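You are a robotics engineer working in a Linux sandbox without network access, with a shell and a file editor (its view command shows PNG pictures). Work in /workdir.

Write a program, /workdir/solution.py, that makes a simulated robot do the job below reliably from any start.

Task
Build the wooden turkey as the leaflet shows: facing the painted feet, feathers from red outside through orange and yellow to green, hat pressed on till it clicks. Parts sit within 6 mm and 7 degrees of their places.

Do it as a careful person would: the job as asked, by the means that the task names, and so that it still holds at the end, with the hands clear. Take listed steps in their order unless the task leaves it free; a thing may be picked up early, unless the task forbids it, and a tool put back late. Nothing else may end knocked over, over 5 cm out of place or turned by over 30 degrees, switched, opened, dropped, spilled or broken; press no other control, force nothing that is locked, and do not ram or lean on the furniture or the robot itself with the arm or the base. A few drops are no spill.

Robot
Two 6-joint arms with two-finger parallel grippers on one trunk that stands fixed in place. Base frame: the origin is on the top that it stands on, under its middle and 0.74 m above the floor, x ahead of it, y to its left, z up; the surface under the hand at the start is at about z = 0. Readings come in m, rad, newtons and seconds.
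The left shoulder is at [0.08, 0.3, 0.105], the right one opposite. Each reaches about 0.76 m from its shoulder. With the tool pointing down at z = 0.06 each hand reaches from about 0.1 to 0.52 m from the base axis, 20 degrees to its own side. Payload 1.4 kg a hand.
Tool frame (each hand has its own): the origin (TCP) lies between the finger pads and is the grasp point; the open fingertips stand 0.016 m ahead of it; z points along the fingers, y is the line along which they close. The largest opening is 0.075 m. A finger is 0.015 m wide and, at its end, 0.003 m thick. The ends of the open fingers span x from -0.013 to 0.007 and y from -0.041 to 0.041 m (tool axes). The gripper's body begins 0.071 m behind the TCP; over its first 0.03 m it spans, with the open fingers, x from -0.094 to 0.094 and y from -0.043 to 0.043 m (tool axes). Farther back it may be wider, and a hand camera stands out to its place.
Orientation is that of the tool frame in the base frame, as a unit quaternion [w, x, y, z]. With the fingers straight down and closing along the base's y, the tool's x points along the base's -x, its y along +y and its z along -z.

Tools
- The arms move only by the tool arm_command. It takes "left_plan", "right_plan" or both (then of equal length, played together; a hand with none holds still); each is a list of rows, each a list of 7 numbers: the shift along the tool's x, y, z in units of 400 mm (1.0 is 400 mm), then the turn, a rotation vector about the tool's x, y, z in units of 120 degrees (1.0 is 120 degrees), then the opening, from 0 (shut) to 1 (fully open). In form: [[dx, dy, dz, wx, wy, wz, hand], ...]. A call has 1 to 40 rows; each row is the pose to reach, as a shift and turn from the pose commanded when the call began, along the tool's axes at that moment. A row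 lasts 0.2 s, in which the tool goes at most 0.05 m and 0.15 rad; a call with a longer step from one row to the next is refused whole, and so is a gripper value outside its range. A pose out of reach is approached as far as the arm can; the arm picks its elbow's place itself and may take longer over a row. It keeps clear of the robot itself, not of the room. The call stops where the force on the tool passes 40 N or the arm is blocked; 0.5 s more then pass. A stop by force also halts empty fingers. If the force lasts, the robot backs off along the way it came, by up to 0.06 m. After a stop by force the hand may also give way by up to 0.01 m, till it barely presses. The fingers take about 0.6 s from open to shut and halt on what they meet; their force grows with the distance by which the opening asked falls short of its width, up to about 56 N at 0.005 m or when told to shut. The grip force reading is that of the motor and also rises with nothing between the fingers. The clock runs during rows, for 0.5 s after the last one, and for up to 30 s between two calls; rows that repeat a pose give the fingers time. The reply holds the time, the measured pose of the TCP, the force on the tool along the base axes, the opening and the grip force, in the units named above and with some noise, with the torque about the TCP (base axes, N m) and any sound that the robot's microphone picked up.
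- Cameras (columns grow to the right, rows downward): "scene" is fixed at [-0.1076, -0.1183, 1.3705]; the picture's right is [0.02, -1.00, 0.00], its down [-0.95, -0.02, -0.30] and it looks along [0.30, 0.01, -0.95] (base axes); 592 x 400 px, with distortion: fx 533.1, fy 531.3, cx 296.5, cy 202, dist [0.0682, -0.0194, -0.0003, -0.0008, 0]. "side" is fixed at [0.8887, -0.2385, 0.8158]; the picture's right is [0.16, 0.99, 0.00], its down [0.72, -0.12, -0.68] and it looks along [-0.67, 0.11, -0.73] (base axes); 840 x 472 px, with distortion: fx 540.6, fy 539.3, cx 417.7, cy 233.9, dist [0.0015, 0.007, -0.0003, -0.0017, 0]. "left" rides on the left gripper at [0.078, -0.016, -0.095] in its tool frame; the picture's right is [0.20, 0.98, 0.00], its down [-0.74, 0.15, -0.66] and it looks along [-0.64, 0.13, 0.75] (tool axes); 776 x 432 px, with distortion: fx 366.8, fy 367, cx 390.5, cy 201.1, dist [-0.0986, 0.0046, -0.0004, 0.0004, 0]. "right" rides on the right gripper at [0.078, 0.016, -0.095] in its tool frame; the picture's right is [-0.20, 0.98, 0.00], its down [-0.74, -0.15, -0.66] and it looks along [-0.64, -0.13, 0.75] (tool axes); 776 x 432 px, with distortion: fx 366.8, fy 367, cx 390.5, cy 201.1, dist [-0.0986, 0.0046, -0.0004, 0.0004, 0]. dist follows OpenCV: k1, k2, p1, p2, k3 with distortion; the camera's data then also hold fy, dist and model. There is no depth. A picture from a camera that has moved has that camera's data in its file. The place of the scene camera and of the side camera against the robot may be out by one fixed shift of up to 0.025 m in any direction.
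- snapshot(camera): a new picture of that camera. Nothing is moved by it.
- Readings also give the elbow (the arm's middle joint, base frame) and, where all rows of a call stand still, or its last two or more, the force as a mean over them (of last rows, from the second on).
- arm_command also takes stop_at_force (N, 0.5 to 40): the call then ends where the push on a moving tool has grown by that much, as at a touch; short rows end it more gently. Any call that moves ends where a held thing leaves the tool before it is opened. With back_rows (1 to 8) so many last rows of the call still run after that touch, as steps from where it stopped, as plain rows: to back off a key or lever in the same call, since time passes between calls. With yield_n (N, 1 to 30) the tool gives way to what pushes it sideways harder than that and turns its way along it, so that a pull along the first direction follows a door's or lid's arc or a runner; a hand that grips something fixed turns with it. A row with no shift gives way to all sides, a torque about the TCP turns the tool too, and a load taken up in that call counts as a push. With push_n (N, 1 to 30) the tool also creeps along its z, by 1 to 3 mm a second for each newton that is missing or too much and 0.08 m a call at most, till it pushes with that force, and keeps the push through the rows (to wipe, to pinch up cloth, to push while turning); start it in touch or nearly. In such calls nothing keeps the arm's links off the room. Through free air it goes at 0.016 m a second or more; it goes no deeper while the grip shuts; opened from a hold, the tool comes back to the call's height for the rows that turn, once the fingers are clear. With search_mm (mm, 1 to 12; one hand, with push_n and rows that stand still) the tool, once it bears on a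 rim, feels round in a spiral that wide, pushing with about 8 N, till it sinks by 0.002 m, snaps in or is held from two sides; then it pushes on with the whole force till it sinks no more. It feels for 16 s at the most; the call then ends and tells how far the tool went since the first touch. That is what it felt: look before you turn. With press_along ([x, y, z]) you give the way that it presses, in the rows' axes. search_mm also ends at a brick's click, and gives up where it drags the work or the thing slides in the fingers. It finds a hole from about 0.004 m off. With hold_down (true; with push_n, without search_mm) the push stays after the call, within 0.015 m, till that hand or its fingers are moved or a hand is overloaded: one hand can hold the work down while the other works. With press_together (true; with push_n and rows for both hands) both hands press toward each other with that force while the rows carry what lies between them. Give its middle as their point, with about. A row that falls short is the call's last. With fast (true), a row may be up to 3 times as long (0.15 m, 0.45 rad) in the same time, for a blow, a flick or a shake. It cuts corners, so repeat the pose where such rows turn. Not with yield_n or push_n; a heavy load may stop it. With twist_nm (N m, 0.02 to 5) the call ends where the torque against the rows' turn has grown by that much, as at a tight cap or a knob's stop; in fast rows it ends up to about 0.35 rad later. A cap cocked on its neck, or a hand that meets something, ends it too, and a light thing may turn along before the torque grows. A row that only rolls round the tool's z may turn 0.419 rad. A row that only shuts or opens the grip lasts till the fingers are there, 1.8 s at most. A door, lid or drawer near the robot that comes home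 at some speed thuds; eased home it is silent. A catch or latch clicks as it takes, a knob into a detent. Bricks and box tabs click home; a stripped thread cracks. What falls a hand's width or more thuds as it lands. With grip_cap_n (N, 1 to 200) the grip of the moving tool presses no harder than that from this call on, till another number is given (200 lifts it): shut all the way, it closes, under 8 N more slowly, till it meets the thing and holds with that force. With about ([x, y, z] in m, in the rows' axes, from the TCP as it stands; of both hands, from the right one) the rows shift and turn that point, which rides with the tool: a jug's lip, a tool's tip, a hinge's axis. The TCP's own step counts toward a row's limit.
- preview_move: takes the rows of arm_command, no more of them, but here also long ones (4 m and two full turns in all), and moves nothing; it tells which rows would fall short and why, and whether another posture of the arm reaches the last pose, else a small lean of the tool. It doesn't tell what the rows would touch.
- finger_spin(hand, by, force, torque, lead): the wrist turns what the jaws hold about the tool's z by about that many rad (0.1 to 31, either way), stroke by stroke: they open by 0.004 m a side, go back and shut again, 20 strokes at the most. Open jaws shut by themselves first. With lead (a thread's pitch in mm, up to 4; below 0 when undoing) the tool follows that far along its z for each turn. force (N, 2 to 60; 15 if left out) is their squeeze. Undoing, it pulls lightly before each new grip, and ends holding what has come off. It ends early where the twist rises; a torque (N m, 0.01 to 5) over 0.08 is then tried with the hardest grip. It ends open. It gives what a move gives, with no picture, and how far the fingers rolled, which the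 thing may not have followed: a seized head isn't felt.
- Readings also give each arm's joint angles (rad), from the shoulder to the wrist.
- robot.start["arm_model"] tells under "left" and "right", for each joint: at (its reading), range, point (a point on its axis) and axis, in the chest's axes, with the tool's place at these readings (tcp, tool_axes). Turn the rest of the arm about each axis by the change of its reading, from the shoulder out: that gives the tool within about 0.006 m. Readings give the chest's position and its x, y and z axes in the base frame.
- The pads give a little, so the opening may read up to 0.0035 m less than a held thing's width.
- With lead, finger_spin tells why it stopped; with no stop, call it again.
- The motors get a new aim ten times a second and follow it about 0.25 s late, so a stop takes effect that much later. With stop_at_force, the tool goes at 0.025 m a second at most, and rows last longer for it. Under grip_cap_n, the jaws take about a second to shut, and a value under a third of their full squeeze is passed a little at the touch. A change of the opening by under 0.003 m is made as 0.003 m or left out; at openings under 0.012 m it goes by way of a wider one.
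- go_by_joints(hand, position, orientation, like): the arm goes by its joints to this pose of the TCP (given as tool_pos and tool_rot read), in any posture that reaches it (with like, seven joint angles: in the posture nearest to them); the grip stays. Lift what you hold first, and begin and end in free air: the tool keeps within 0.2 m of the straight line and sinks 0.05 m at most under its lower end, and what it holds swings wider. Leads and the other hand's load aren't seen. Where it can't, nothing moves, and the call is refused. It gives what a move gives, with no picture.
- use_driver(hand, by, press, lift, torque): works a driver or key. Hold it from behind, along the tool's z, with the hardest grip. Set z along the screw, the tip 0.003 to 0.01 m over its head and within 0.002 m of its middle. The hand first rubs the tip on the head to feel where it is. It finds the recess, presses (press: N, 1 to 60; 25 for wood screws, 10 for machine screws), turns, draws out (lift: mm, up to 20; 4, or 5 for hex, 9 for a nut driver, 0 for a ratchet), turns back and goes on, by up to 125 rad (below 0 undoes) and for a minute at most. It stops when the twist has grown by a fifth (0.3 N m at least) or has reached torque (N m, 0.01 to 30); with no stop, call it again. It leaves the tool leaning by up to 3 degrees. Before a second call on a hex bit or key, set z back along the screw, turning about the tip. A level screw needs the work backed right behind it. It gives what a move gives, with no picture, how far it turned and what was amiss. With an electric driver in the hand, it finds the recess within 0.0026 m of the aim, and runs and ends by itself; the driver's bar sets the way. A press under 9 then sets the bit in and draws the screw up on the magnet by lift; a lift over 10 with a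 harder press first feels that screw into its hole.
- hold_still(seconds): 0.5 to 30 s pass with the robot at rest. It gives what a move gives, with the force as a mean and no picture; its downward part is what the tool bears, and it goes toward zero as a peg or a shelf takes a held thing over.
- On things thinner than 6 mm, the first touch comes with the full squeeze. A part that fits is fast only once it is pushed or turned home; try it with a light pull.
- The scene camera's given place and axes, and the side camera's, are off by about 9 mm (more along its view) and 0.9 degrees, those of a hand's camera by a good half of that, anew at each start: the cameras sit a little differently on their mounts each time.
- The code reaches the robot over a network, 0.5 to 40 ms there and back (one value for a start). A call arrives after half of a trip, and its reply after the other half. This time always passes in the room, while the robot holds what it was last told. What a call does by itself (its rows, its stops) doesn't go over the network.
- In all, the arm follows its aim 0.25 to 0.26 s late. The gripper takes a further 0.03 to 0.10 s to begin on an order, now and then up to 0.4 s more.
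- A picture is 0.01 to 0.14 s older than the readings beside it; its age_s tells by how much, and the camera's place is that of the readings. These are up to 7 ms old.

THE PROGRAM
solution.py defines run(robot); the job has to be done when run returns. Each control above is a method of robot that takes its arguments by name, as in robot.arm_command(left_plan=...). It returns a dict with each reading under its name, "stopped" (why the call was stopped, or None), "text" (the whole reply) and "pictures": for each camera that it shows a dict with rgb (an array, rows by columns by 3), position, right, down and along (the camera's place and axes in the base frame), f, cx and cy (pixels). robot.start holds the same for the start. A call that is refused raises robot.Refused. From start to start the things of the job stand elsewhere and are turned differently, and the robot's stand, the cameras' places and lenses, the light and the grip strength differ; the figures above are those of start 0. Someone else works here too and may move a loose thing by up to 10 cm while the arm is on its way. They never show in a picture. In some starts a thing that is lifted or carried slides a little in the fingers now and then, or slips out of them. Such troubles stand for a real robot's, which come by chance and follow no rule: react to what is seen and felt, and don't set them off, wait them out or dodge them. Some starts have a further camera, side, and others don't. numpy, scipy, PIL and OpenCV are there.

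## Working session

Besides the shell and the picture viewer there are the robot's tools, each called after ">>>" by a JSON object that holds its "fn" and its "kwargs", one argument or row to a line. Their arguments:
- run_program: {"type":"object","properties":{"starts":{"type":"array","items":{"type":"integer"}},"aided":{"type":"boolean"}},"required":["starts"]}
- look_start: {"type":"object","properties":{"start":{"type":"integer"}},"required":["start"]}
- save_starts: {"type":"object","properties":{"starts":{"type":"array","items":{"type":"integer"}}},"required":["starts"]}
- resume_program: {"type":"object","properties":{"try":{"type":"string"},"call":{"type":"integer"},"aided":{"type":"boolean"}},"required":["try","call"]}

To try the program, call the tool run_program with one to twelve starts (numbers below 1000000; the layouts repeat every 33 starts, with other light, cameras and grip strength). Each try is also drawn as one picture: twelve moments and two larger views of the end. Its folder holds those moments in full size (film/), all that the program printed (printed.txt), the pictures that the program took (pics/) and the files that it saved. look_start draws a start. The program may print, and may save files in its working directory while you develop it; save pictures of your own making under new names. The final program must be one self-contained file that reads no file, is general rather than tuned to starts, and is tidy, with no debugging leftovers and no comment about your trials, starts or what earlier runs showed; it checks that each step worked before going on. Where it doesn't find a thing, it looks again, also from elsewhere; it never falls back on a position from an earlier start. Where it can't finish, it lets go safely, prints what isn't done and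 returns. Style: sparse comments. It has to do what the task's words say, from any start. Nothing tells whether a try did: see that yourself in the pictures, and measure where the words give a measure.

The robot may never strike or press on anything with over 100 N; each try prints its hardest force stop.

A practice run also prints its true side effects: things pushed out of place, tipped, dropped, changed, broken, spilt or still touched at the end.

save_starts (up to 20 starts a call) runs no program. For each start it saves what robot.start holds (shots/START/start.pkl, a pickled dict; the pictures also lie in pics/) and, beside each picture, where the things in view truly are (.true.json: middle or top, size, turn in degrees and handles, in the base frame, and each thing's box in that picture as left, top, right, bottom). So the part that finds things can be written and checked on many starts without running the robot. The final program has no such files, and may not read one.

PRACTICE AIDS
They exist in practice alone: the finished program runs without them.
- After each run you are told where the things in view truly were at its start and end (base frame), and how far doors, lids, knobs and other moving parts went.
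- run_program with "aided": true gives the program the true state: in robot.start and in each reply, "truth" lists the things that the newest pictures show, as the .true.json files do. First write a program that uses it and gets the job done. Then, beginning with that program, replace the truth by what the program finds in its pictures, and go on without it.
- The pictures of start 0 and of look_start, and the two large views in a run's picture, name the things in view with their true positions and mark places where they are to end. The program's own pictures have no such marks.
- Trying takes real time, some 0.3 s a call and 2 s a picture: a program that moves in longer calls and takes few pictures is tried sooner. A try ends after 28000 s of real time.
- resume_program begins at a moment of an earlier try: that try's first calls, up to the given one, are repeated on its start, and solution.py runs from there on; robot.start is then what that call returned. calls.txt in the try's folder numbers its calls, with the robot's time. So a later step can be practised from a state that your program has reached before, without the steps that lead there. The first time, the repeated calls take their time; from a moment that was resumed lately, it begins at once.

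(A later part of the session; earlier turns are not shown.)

```bash
cd /workdir; ls; wc -l src/*.py dev/*.py; cat solution.py; cat dev/dbg.py; cat dev/L
```

```text
dev
pics
runs
shots
solution.py
src
start0
   205 src/a_base.py
   167 src/b_shapes.py
   214 src/c_kit.py
   285 src/d_vision.py
   341 src/e_world.py
   135 src/f_find.py
   145 src/g_space.py
   253 src/h_plan.py
   192 src/i_pilot.py
    73 src/j_seek.py
   340 src/k_job.py
    85 dev/ba.py
    23 dev/col.py
    19 dev/col2.py
   133 dev/dbg.py
    39 dev/dv.py
     4 dev/ed.py
    98 dev/ex.py
    11 dev/f1.py
    57 dev/fit.py
    15 dev/g1.py
    61 dev/g2.py
    15 dev/k0.py
    35 dev/k1.py
    31 dev/k2.py
    17 dev/k3.py
    14 dev/k4.py
    23 dev/k5.py
     9 dev/k6.py
    11 dev/mont.py
    21 dev/old_kit.py
    34 dev/p1.py
     8 dev/p2.py
    16 dev/p3.py
    26 dev/p4.py
    26 dev/p5.py
    64 dev/pkit.py
    12 dev/q1.py
    18 dev/r1.py
    24 dev/r2.py
    14 dev/s1.py
    13 dev/t1.py
    11 dev/t2.py
    27 dev/t3.py
    11 dev/t4.py
    18 dev/t5.py
    16 dev/t6.py
    15 dev/tr.py
    15 dev/tr_.py
  3439 total
import sys; sys.path.insert(0,'/workdir/dev')
from dbg import *
def run(robot): whole(robot)
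"""dev-only wrappers: logging, overlays, recording"""
import sys; sys.path.insert(0,'/workdir/src'); sys.path.insert(0,'/workdir/dev')
from k_job import *
import k_job,pickle,time,os,traceback,functools
from dv import overlay,compare,tname
np.set_printoptions(precision=1,suppress=True,linewidth=250)
LOG=open('log.txt','a')
def log(*a): print(*a,file=LOG,flush=True)
class Rob:
    def __init__(s,robot,n=0): s.r=robot; s.start=robot.start; s.Refused=robot.Refused; s.n=n; s.rec=[]; s.t0=time.time(); s.spent=0; s.truth=robot.start.get('truth')
    def __getattr__(s,name):
        f=getattr(s.r,name)
        def call(**kw):
            t=time.time(); s.n+=1
            try: out=f(**kw)
            except s.Refused as e: log('  REFUSED',s.n,name,str(e)[:400]); s.rec.append((s.n,name,kw,e.args)); raise
            s.spent+=time.time()-t
            if name=='preview_move':
                if 'every row' not in out['text']: log('  PREVIEW',out['text'][:300])
            elif name!='snapshot':
                extra=[l for l in out['text'].split('\n') if not l.startswith(('left_','right_','chest','t:','left joints allow','right joints allow'))]
                if out['stopped'] or extra: log('  REPLY',s.n,out['stopped'],'|',' / '.join(extra)[:400])
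            rec=dict(out)
            if name=='snapshot': rec['pictures']={c:dict(p,rgb=cv2.imencode('.png',p['rgb'])[1]) for c,p in out['pictures'].items()}
            else: rec.pop('pictures',None)
            s.rec.append((s.n,name,kw,rec))
            if name=='snapshot' and out.get('truth'): s.truth=out['truth']
            return out
        return call
class Dbg(Builder):
    pics=True
    def look(s,camera,*a,**k):
        s.world.last={}
        v=super().look(camera,*a,**k); n=s.robot.n
        log(f'  look {n} {camera}',' '.join(f"{t.name}{'+' if r else '-' if r is False else '?'}{s.world.last[t]}" for t,r in s.seen.items() if s.world.last.get(t) and (not r or isinstance(t.parent,Arm) or s.world.last[t].count('(')>1 and int(s.world.last[t][1:].split('/')[0])<62)),f'[{sum(bool(r) for r in s.seen.values())} seen]')
        if s.pics: cv2.imwrite(f'v{n:04d}_{camera}.jpg',overlay(s.world,v,1.5),[1,80])
        return v
    def carry_out(s,step):
        log(f'=== step {s.steps.index(step)} {step.name} call {s.robot.n} t={s.reply["t"]} real {time.time()-s.robot.t0:.0f}'); s.save(f'{s.robot.n}')
        try: return super().carry_out(step)
        except (Mishap,s.robot.Refused) as e: log('!!! MISHAP call',s.robot.n,e); raise
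    def recover(s):
        log(f' > recover call {s.robot.n}',[(t.name,t.misses,t.found) for t in s.world.things if t.misses or not t.found]); s.save(f'{s.robot.n}r')
        try: return super().recover()
        except (Mishap,s.robot.Refused) as e: log('!!! MISHAP in recover call',s.robot.n,e); raise
    def save(s,tag):
        r=s.robot; s.robot=None; rep=s.reply; s.reply={k:v for k,v in rep.items() if k!='pictures'}
        pickle.dump(s,open(f'state_{tag}.pkl','wb'),protocol=5) if False else Pk(open(f'state_{tag}.pkl','wb')).dump(s); s.robot=r; s.reply=rep
REG={}
for n,k in KINDS.items():
    REG['k'+n]=k; REG['s'+n]=k.shape
IDS={id(v):k for k,v in REG.items()}
class Pk(pickle.Pickler):
    def persistent_id(s,o): return IDS.get(id(o))
class Un(pickle.Unpickler):
    def persistent_load(s,k): return REG[k]
def hd(h): return f'{h.hand} at {h.grasp.pose[:3,3]*1000} z{(h.grasp.pose[:3,2]*10).round()} w{h.grasp.width*1000:.0f} open{h.opening*1000:.0f} cost{h.cost:.1f}'
def traced(name,fmt):
    f=getattr(Builder,name,None)
    if f is None: return
    def g(s,*a,**k):
        log(f' > {name} call {s.robot.n}',fmt(s,*a,**k)); return f(s,*a,**k)
    setattr(Dbg,name,g)
traced('pick',lambda s,t,h:f'{t.name} {t.middle()*1000} {hd(h)} {t.tints if t.name in FEATHERS else ""}')
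traced('hand_over',lambda s,t,m:f'{t.name} to {hd(m.taker)} site {m.site[:3,3]*1000}')
traced('seat',lambda s,st,t,h:f'{t.name} {hd(h)}')
traced('hunt',lambda s,*a:str([t.name for t in s.world.things if not t.found]))
traced('confirm',lambda s,ts,*a:str([t.name for t in ts]))
traced('press',lambda s,h,l,f:f'{f} F {s.reply.get(h+"_wrist_force")}')
for n in ('set_down','find_in_hand','let_go','helper_view','finish','overview'): traced(n,lambda s,*a,**k:'')
def tip_offset(s,step,thing):
    o=Builder.tip_offset(s,step,thing); arm=thing.parent
    R=(inv(step.pose())@thing.pose())[:3,:3]; R=min((R@t[:3,:3] for t in thing.kind.turns),key=lambda r:-np.trace(r))
    log(f'    tip call {s.robot.n}',o*1000,'rot',np.degrees(rotvec(R)),'sd',np.sqrt(np.diag(s.tip_doubt(step,thing)))*1000,'F',s.reply.get(getattr(arm,'hand','left')+'_wrist_force'))
    return o
Dbg.tip_offset=tip_offset
_fit=World.fit
def fit(s,view,thing):
    f=_fit(s,view,thing)
    if not hasattr(s,'last'): s.last={}
    if f.size>=10: s.last[thing]=s.last.get(thing,'')+f'({f.support*100:.0f}/{f.painted*100:.0f},{f.size:.0f},s{f.stray:.0f},x{f.surprise:.0f})'
    return f
World.fit=fit
_find=Finder.find
def find(s,thing,*a,**k):
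    old=thing.middle() if thing.found else None; r=_find(s,thing,*a,**k)
    if r and (old is not None or s.view.name in HANDS or getattr(s.world,'surveyed',0)): log(f'  FOUND {thing.name} in {s.view.name} at',thing.middle()*1000,'z',thing.pose()[:3,2],'in',getattr(thing.parent,'name',None),'was',None if old is None else old*1000)
    return r
Finder.find=find
_cf=World.check_face
def check_face(s,view,head):
    v=head.face_votes; T=head.pose(); _cf(s,view,head)
    if gap(T,head.pose())[1]>1: log('    face FLIPPED')
    elif head.face_votes<v: log('    face vote AGAINST',head.face_votes)
World.check_face=check_face
_so=World.sort_feathers
def sort_feathers(s):
    n=[t.name for t in s.things]; _so(s)
    if n!=[t.name for t in s.things]: log('  RENAMED',[(a,t.name,t.found,t.tints) for a,t in zip(n,s.things) if a!=t.name])
World.sort_feathers=sort_feathers
def report(b,truth):
    out,W=compare(b.world,truth)
    log('missing',[t.name for t in b.world.things if not t.found],' '.join(f'{t.name}{e[0]}{e[1]:.1f},{e[2]:.1f}' for t,e in out.items() if np.abs(e[0]).max()>2.5 or abs(e[1])>3 or abs(e[2])>3))
def dump(b): pickle.dump(dict(start=b.robot.start,rec=b.robot.rec),open('rec.pkl','wb'))
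def load(run,call):
    import glob
    return Un(open(glob.glob(f'/workdir/runs/{run}*/state_{call}.pkl')[0],'rb')).load()
def resume(robot,run,call):
    b=load(run,call); b.robot=Rob(robot,int(str(call).rstrip('r'))); return b
_sf=World.see_fingers
def see_fingers(s,view,arm):
    before=inv(s.cameras[view.name].pose())@arm.pose(); f=_sf(s,view,arm)
    if f.size: log(f'    fingers {arm.hand} in {view.name} ({f.support*100:.0f}/{f.painted*100:.0f},{f.size:.0f},s{f.stray:.0f},x{f.surprise:.0f}) moved',unstep(inv(before)@inv(s.cameras[view.name].pose())@arm.pose())*1000)
    return f
World.see_fingers=see_fingers
def whole(robot,state=None,limit=None):
    b=resume(robot,*state) if state else Dbg(Rob(robot))
    try:
        if not state:
            try: b.survey()
            except (Mishap,robot.Refused) as e: log('!!! MISHAP in survey',e)
            log('survey done; missing',[t.name for t in b.world.things if not t.found]); b.world.surveyed=1
        elif str(state[1]).endswith('r'):
            try: b.recover()
            except Mishap: pass
        if limit: b.steps=b.steps[:limit]
        b.build(); b.finish()
    except Exception: log(traceback.format_exc())
    for s in b.steps:
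        t=s.part()
        if t: log('END',s.name,f'{np.linalg.norm(t.middle()-apply(s.pose(),t.shape.middle))*1000:.1f}mm {math.degrees(min(gap(t.local@u,s.socket)[1] for u in t.kind.turns)):.1f}deg')
        else: log('END',s.name,'NOT DONE')
    b.save(f'{b.robot.n}'); dump(b); log('time',round(time.time()-b.robot.t0),round(b.robot.spent),b.robot.n,b.reply['t'],'click',b.hat_clicked)
#!/bin/bash
cd /workdir/runs; d=${1:-$(ls | tail -1)}; echo $d; cut -c1-${W:-200} $d*/log.txt
```

```bash
cd /workdir; cat src/k_job.py
```

```text
from j_seek import *

# ---------------------------------------------------------------- the job

ASIDES = ((0, 0), (0, 0), (0, 1.2), (0, -1.2), (1.2, 0), (-1.2, 0), (0, 0))
TRIES_PER_STEP = 10


def strayed(A, B, thing, mm, degrees):
    """Is the thing's pose B that far from A?"""
    middles = [apply(T, thing.shape.middle) for T in (A, B)]
    return np.linalg.norm(middles[0] - middles[1]) > mm / 1000 or gap(A, B)[1] > rad(degrees)


class Builder(Seeker):
    def __init__(self, robot):
        super().__init__(robot)
        self.steps = build_steps(self.world)
        self.way_out = dict.fromkeys(HANDS)
        self.hat_clicked = False

    # ---- taking

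    def back_out(self, hand, pace=0.01):
        """Leave a tight place by the way noted on going in."""
        if self.way_out[hand]:
            (opening, goal), self.way_out[hand] = self.way_out[hand], None
            if not self.arms[hand].held and opening:
                self.set_fingers(hand, opening)
            self.slide(hand, goal, pace=pace)

    def reach_for(self, thing, hold):
        """Go to a part and put the open fingers around it, by the cameras of the hands there."""
        hand, arm, planned, name = hold.hand, self.arms[hold.hand], thing.pose(), thing.name
        eyes = [other_hand(hand), hand] if isinstance(thing.parent, Arm) else [hand]
        self.set_fingers(hand, hold.opening)
        self.travel(hand, self.angles_for(hand, shifted(hold.tool(planned), hold.back)))
        self.way_out[hand] = hold.opening, arm.pose()
        for share in (1, 0.35):
            if share < 1:
                self.slide(hand, shifted(hold.tool(thing.pose()), hold.back * share))
            seen = self.sees(thing, eyes)
            self.world.sort_feathers()
            if seen is False or thing.name != name or strayed(planned, thing.pose(), thing, 15, 12 if name != "hat" else 90):
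                raise Mishap(f"the {name} is not as it was thought to be")
        for _ in range(3):
            self.slide(hand, hold.tool(thing.pose()), pace=0.006)
            if gap(arm.pose(), hold.tool(thing.pose()))[0] < 0.0025:
                break

    def close_on(self, thing, hold):
        """Shut the fingers on a part and hang it on that hand."""
        hand, arm = hold.hand, self.arms[hold.hand]
        self.set_fingers(hand, 0)
        if abs(arm.width - hold.grasp.width + 0.0015) > 0.0035:
            thing.misses += 1
            raise Mishap(f"the fingers shut to {arm.width * 1000:.0f} mm on the {thing.name}")
        thing.rebase(arm, hold.turn)
        arm.held, arm.grasp = thing, hold.grasp
        A = adjoint(inv(thing.local))
        skewed = math.degrees(min(gap(hold.turn, t)[1] for t in thing.kind.turns))
        thing.loosen(A @ spread(np.array([0.4, 2.5, 0.4]) + skewed / 5, np.array([2.5, 0.8, 2.5]) + skewed / 3) @ A.T)
        self.centre_in_hand(arm)

    def centre_in_hand(self, arm):
        """A gripped part lies midway between the pads and square to them."""
        thing, G = arm.held, arm.grasp.pose
        off = unstep(thing.local @ G)
        square = step(off * [1, 0, 1, 0, 1, 0]) @ inv(G)
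        lean = 0.3 if abs(G[1, 1]) > 0.9 and thing.name != "hat" else 3.0
        A = adjoint(thing.local)
        H = A.T @ np.diag([0, 1 / 0.0002 ** 2, 0, 1 / rad(lean) ** 2, 0, 1 / rad(lean) ** 2]) @ A
        self.world.belief.update(arm, thing, square, H)

    def pick(self, thing, hold):
        hand = hold.hand
        self.park(other_hand(hand))
        self.reach_for(thing, hold)
        site = site_of(thing)
        self.close_on(thing, hold)
        self.way_out[hand] = None, shifted(self.arms[hand].pose(), site.axis * site.rise)
        self.back_out(hand, 0.007)
        self.check_held(hand)

    def check_held(self, hand):
        thing = self.arms[hand].held
        if self.sees(thing, [hand]) is False:
            raise Mishap(f"the {thing.name} does not sit in the fingers as it should")

    def hand_over(self, thing, meeting):
        giver, taker = self.arms[meeting.giver.hand], meeting.taker
        self.park(taker.hand)
        self.travel(giver.hand, self.angles_for(giver.hand, meeting.site @ inv(thing.local)))
        taker.back = -STANDOFF * taker.tool(thing.pose())[:3, 2]
        self.reach_for(thing, taker)
        self.close_on(thing, taker)
        giver.held, self.way_out[taker.hand] = None, None
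        self.way_out[giver.hand] = giver.grasp.width + HANDOVER_GAPE, giver.pose() @ pose(-STANDOFF * Z)
        self.back_out(giver.hand)
        self.check_held(taker.hand)
        self.park(giver.hand)

    # ---- setting in

    def tip_offset(self, step, thing):
        """Where the tip of the part's tenon is, from the middle of the socket's mouth."""
        return apply(inv(step.pose()) @ thing.pose(), -Z * thing.kind.tenon) + Z * (thing.kind.tenon - thing.kind.depth)

    def tip_doubt(self, step, thing):
        A = (inv(step.pose()) @ thing.pose())[:3, :3] @ adjoint(pose(Z * thing.kind.tenon))[:3]
        return A @ self.world.belief.doubt(step.owner, thing) @ A.T

    def helper_view(self, step, hand, unsure):
        """Let the free hand's camera see the socket across the direction that is least sure."""
        T = step.pose()
        q = self.viewpoint(hand, apply(T, 0.012 * Z), 0.17, 0.3,
                           lambda sight: 1.5 * np.abs(sight @ T[:3, 1]) - 3 * np.abs(sight @ T[:3, :2] @ unsure))
        if q is not None:
            self.travel(hand, q)
        return q is not None

    def seat(self, step, thing, hold):
        """Bring the tenon over the socket by sight and push it home; lift and aim anew where it meets the rim."""
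        hand, arm, depth = hold.hand, self.arms[hold.hand], thing.kind.depth
        eyes, misses, socket, in_hand = [hand], 0, step.pose(), thing.local

        def tool(height, aside=(0, 0)):
            return step.pose() @ pose([*aside, height + depth]) @ hold.turn @ inv(thing.local)

        def watch():
            for eye in eyes:
                self.look(eye)
            self.way_out[hand] = None, tool(HOVER)
            if thing.misses or step.owner.misses or strayed(socket, step.pose(), thing, 15, 12) or strayed(in_hand, thing.local, thing, 8, 8):
                raise Mishap(f"the {thing.name} or its place has shifted")
            return self.tip_offset(step, thing)

        def sinks(aside):
            for height in (-0.004, -0.008):
                self.slide(hand, tool(height, aside), pace=0.0025, touching=True)
                if self.tip_offset(step, thing)[2] > height + 0.003:
                    return False
            return True

        self.travel(hand, self.angles_for(hand, tool(HOVER)))
        watch()
        self.clicked = False
        for attempt in range(24):
            doubts, ways = np.linalg.eigh(self.tip_doubt(step, thing)[:2, :2])
            if len(eyes) == 1 and (misses == 2 or attempt == 0 and doubts.sum() > 0.001 ** 2):
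                eyes += [other_hand(hand)] * self.helper_view(step, other_hand(hand), ways[:, 1])
            aside = np.array(ASIDES[misses % len(ASIDES)]) / 1000
            self.slide(hand, tool(0.011, aside), tool(0.0025, aside), pace=0.003)
            allowed = 0.001 + 0.00005 * attempt
            if np.abs(self.tip_offset(step, thing)[:2] - aside).max() > 1.6 * allowed or np.abs(watch()[:2] - aside).max() > allowed:
                continue
            if sinks(aside):
                break
            misses += 1
            self.slide(hand, shifted(arm.pose(), 0.011 * step.pose()[:3, 2]), pace=0.006)
            for shaken in step.owner.chain():
                shaken.loosen(0.1 * shaken.leeway())
        else:
            raise Mishap(f"the {thing.name} does not go in")
        for extra in (0.001, 0.004, 0.008):
            self.slide(hand, tool(-depth - extra), pace=0.004, touching=True)
            if thing.name == "hat":
                self.press_hat(hand, step)
            self.relax(hand)
            offset = watch()
            if offset[2] < 0.0025 - depth and (self.clicked or thing.name != "hat"):
                break
        if not self.clicked and (offset[2] > 0.005 - depth or np.abs(offset[:2]).max() > 0.004):
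            raise Mishap(f"the {thing.name} does not go home")
        self.let_go(step, thing, hold)

    def press_hat(self, hand, step):
        for force in HAT_FORCES:
            if not self.clicked:
                self.press(hand, step.pose(), force)
        self.hat_clicked = self.clicked

    def let_go(self, step, thing, hold):
        hand, arm = hold.hand, self.arms[hold.hand]
        arm.held = None
        thing.reset(step.owner, step.socket.copy(), thing.play() + spread(np.array([0, 0, 2]), 0))
        self.way_out[hand] = hold.opening, shifted(arm.pose(), hold.back)
        self.back_out(hand, 0.007)
        if not self.sees(thing, [hand]):
            self.confirm([thing])

    def set_down(self, arm):
        """Lay what the hand holds on a free spot of the table, as nearly at rest as the hand can."""
        thing, rng, count = arm.held, self.world.rng, 1500
        choice, tilt = rng.integers(0, len(thing.kind.rests), count), rng.uniform(0, 1.5, count) * rng.integers(0, 2, count)
        poses = np.array([shifted(lying(thing.shape, rot(Z * rng.uniform(0, 7)) @ rot(X * a) @ rot(Z * rng.uniform(0, 7)) @ thing.kind.rests[k][:3, :3]),
                                  [*FOOT[arm.hand][:2] + rng.uniform([0.15, -0.25], [0.42, 0.25]), 0.002]) for k, a in zip(choice, tilt)])
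        reached = np.flatnonzero(arm.solve(poses @ inv(thing.local))[1] > 0.25)
        space, actual = Space(self.world, arm.hand, alone=True), Grasp(inv(thing.local), arm.grasp.width, 0)
        for k in reached[np.argsort((tilt + 0.3 * choice)[reached])]:
            if clearance([(thing.shape, poses[k:k + 1], 0)], space.obstacles()[1:], 0.04)[0] < 0.04:
                continue
            for hold in holds(self.world, Site(thing, poses[k], False), arm.hand, [actual]):
                if np.allclose(hold.turn, np.eye(4)):
                    self.park(other_hand(arm.hand))
                    self.travel(arm.hand, self.angles_for(arm.hand, shifted(hold.tool(poses[k]), 0.03 * Z)))
                    self.slide(arm.hand, shifted(hold.tool(poses[k]), -0.003 * Z), pace=0.005, touching=True)
                    self.lose(arm)
                    self.way_out[arm.hand] = hold.opening, shifted(arm.pose(), hold.back)
                    self.back_out(arm.hand)
                    self.look_at(poses[k, :3, 3])
                    return
        raise Mishap(f"there is no place to put the {thing.name} down")

    # ---- the steps

    def lose(self, arm):
        thing, arm.held = arm.held, None
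        thing.reset(None, thing.pose(), spread(0, 0))
        thing.found = False

    def holder(self):
        return next((arm for arm in self.arms.values() if arm.held), None)

    def spares(self, step):
        self.world.sort_feathers()
        placed = [s.part() for s in self.steps]
        return [t for t in self.world.named(step.name) if t.known() and t not in placed]

    def fetch(self, step):
        """Find a part for the step and pick it up."""
        if not step.owner.known():
            self.hunt(step.owner.known, step.owner.middle())
        if not self.spares(step):
            lost = [t for t in self.world.named(step.name) if not t.known()]
            self.hunt(lambda: self.spares(step) or step.part(), (lost or [step.owner])[0].middle())
        for _ in range(3):
            self.confirm([t for t in self.spares(step) if t.name == "head" and not t.face_votes], 1)
        if step.part():
            return
        if not step.owner.known() or not self.spares(step):
            step.failures += 3
            raise Mishap(f"the {step.name if step.owner.known() else step.owner.name} is not found")
        plan = step.route_from_rest(self.spares(step))
        if plan is None:
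            self.confirm(self.spares(step) + [step.owner])
            raise Mishap(f"no way is found to set in the {step.name}")
        self.pick(plan.thing, plan.first)

    def carry_out(self, step):
        if self.holder() and self.holder().held.name != step.name:
            self.set_down(self.holder())
        if not self.holder():
            self.fetch(step)
        if self.holder() and not step.owner.known():
            self.hunt(step.owner.known, step.owner.middle())
        for _ in range(5):
            arm = self.holder()
            plan = arm and step.owner.known() and step.route_from_hand(arm)
            if not plan:
                break
            if plan.meetings:
                self.hand_over(arm.held, plan.meetings[0])
            else:
                self.seat(step, arm.held, plan.last)
        if self.holder():
            self.set_down(self.holder())
        if not step.part():
            raise Mishap(f"the {step.name} is not in its place")

    def recover(self):
        """Get the hands out of tight places and see how things stand."""
        for arm in self.arms.values():
            if arm.emptied():
                self.lose(arm)
        for arm in sorted(self.arms.values(), key=lambda a: bool(a.held)):
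            self.back_out(arm.hand)
        if self.holder() and self.sees(self.holder().held, [self.holder().hand]) is False:
            self.find_in_hand(self.holder())
        if any(t.misses or not t.found for t in self.world.things):
            self.overview()
            self.confirm([t for t in self.world.known() if t.misses and not isinstance(t.parent, Arm)])

    def find_in_hand(self, arm):
        """Look more widely for a part that has slid in the fingers, with both cameras; else put it down."""
        thing, helper = arm.held, other_hand(arm.hand)
        for size in (4, 10):
            thing.loosen(size * thing.leeway())
            if self.sees(thing, [arm.hand]) or self.look_at(thing.middle(), [helper], 0.2, lambda sight: 0 * sight[:, 0]) and self.seen[thing]:
                return
        self.set_down(arm)

    def open_steps(self):
        return [s for s in self.steps if not s.part()]

    def build(self):
        """Work through the leaflet until a last look finds every part in its place."""
        step, upset = self.steps[0], False
        for _ in range(150):
            try:
                if upset:
                    self.recover()
                upset = False
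                if not self.open_steps():
                    self.confirm([s.part() for s in self.steps], 5)
                if not self.open_steps() or step.failures > TRIES_PER_STEP:
                    return
                step = self.open_steps()[0]
                self.carry_out(step)
            except (Mishap, self.robot.Refused) as trouble:
                print(f"{step.name}: {trouble}")
                step.failures, upset = step.failures + 1, True
                if step.failures > 2 * TRIES_PER_STEP:
                    return

    def finish(self):
        """Empty the hands, take them clear and tell what is not done."""
        for _ in range(3):
            try:
                for hand in HANDS:
                    self.back_out(hand)
                if self.holder():
                    self.set_down(self.holder())
                for hand in HANDS:
                    self.park(hand)
                break
            except (Mishap, self.robot.Refused) as trouble:
                print(f"clearing the hands: {trouble}")
        undone = [s.name for s in self.open_steps()] + ["the hat's click"] * (not self.hat_clicked)
        print("Not done: " + ", ".join(undone) if undone else "The turkey is built.")


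def run(robot):
    builder = Builder(robot)
    try:
        builder.survey()
    except (Mishap, robot.Refused) as trouble:
        print(f"looking round: {trouble}")
    builder.build()
    builder.finish()
```

>>> {"fn": "run_program", "kwargs": {
  "starts": [0,1]
}}

```text
start 0: the program ran to its end; ended at 861 s after 698 calls; force stops 0; side effects: tk feather3 is still touched; picture: runs/028_start0/film.png
truly, at the start (base frame, m): turkey stand middle [0.328, -0.109, 0.013], turned 173.0 degrees; tail block middle [0.464, -0.456, 0.069], turned -95.0 degrees; turkey body middle [0.202, -0.429, 0.053], turned 127.0 degrees; turkey wing middle [0.316, -0.429, 0.032], turned 85.0 degrees; turkey wing middle [0.306, -0.537, 0.032], turned -95.0 degrees; turkey head middle [0.15, -0.488, 0.009], turned 29.0 degrees; red feather middle [0.235, 0.199, 0.076], turned -117.0 degrees; orange feather middle [0.351, 0.231, 0.076], turned -117.0 degrees; yellow feather middle [0.279, 0.086, 0.076], turned -117.0 degrees; green feather middle [0.253, 0.244, 0.076], turned -117.0 degrees; yellow feather middle [0.327, 0.183, 0.076], turned -117.0 degrees; orange feather middle [0.21, 0.151, 0.076], turned -117.0 degrees; red feather middle [0.303, 0.134, 0.076], turned -117.0 degrees; turkey hat middle [0.17, -0.149, 0.015], turned 123.0 degrees; feather holder middle [0.272, 0.18, 0.011], turned -117.0 degrees; parts holder middle [0.386, -0.49, 0.013], turned -95.0 degrees
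truly, at the end (base frame, m): turkey stand middle [0.328, -0.109, 0.013], turned 173.0 degrees; tail block middle [0.322, -0.153, 0.069], turned -7.0 degrees; turkey body middle [0.33, -0.094, 0.065], turned 173.0 degrees; turkey wing middle [0.27, -0.086, 0.079], turned 173.0 degrees; turkey wing middle [0.39, -0.102, 0.079], turned -7.0 degrees; turkey head middle [0.331, -0.089, 0.148], turned 173.0 degrees; red feather middle [0.41, -0.164, 0.137], turned 173.0 degrees; orange feather middle [0.259, -0.144, 0.158], turned 173.0 degrees; yellow feather middle [0.357, -0.158, 0.172], turned 173.0 degrees; green feather middle [0.248, 0.245, 0.117], turned -116.0 degrees; yellow feather middle [0.288, -0.149, 0.172], turned 173.0 degrees; orange feather middle [0.386, -0.161, 0.158], turned 173.0 degrees; red feather middle [0.235, -0.142, 0.137], turned 173.0 degrees; turkey hat middle [0.33, -0.094, 0.205], turned 59.0 degrees; feather holder middle [0.273, 0.18, 0.011], turned -117.0 degrees
wing: the wing or its place has shifted
green: no free way for the right arm
green: no free way for the right arm
green: no free way for the right arm
green: no free way for the right arm
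green: no free way for the right arm
green: no free way for the right arm
green: no free way for the right arm
green: no free way for the right arm
green: no free way for the right arm
green: no free way for the right arm
green: no free way for the right arm
clearing the hands: no free way for the right arm
clearing the hands: no free way for the right arm
clearing the hands: no free way for the right arm
Not done: green

start 1: the program ran to its end; ended at 1592 s after 1132 calls; force stops 0; side effects: none; picture: runs/028_start1/film.png
truly, at the start (base frame, m): turkey stand middle [0.401, -0.164, 0.013], turned -68.0 degrees; tail block middle [0.513, -0.422, 0.069], turned -92.0 degrees; turkey body middle [0.181, -0.414, 0.053], turned -77.0 degrees; turkey wing middle [0.364, -0.404, 0.032], turned 88.0 degrees; turkey wing middle [0.361, -0.513, 0.032], turned -92.0 degrees; turkey head middle [0.199, -0.618, 0.009], turned 40.0 degrees; red feather middle [0.239, 0.088, 0.076], turned -76.0 degrees; orange feather middle [0.307, 0.188, 0.076], turned -76.0 degrees; yellow feather middle [0.345, 0.031, 0.076], turned -76.0 degrees; green feather middle [0.226, 0.141, 0.076], turned -76.0 degrees; yellow feather middle [0.32, 0.136, 0.076], turned -76.0 degrees; orange feather middle [0.251, 0.036, 0.076], turned -76.0 degrees; red feather middle [0.332, 0.084, 0.076], turned -76.0 degrees; turkey hat middle [0.155, -0.222, 0.015], turned -73.0 degrees; parts holder middle [0.437, -0.46, 0.013], turned -92.0 degrees; feather holder middle [0.28, 0.098, 0.011], turned -76.0 degrees
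truly, at the end (base frame, m): turkey stand middle [0.401, -0.164, 0.013], turned -68.0 degrees; tail block middle [0.459, -0.138, 0.039], turned 84.0 degrees; turkey body middle [0.439, -0.289, 0.041], turned 76.0 degrees; turkey wing middle [0.478, -0.224, 0.05], turned 138.0 degrees; turkey wing middle [0.439, -0.351, 0.032], turned -161.0 degrees; turkey head middle [0.52, -0.31, 0.041], turned -104.0 degrees; red feather middle [0.539, -0.061, 0.032], turned 130.0 degrees; orange feather middle [0.54, -0.212, 0.034], turned -131.0 degrees; yellow feather middle [0.353, -0.119, 0.11], turned -90.0 degrees; green feather middle [0.263, 0.014, 0.083], turned -90.0 degrees; yellow feather middle [0.357, 0.355, 0.003], turned 27.0 degrees; orange feather middle [0.555, -0.085, 0.032], turned -62.0 degrees; red feather middle [0.517, -0.233, 0.034], turned -146.0 degrees; turkey hat middle [0.575, -0.321, 0.034], turned -101.0 degrees; feather holder middle [0.307, -0.054, 0.031], turned -90.0 degrees; parts holder middle [0.437, -0.46, 0.013], turned -92.0 degrees
wing: the wing or its place has shifted
red: no free way for the left arm
red: no free way for the left arm
red: no free way for the left arm
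yellow: the yellow or its place has shifted
tail: the stand is not found
tail: the tail is not found
tail: the tail is not as it was thought to be
tail: the stand is not found
Not done: tail, body, wing, wing, head, hat, red, red, orange, orange, yellow, yellow, green
```

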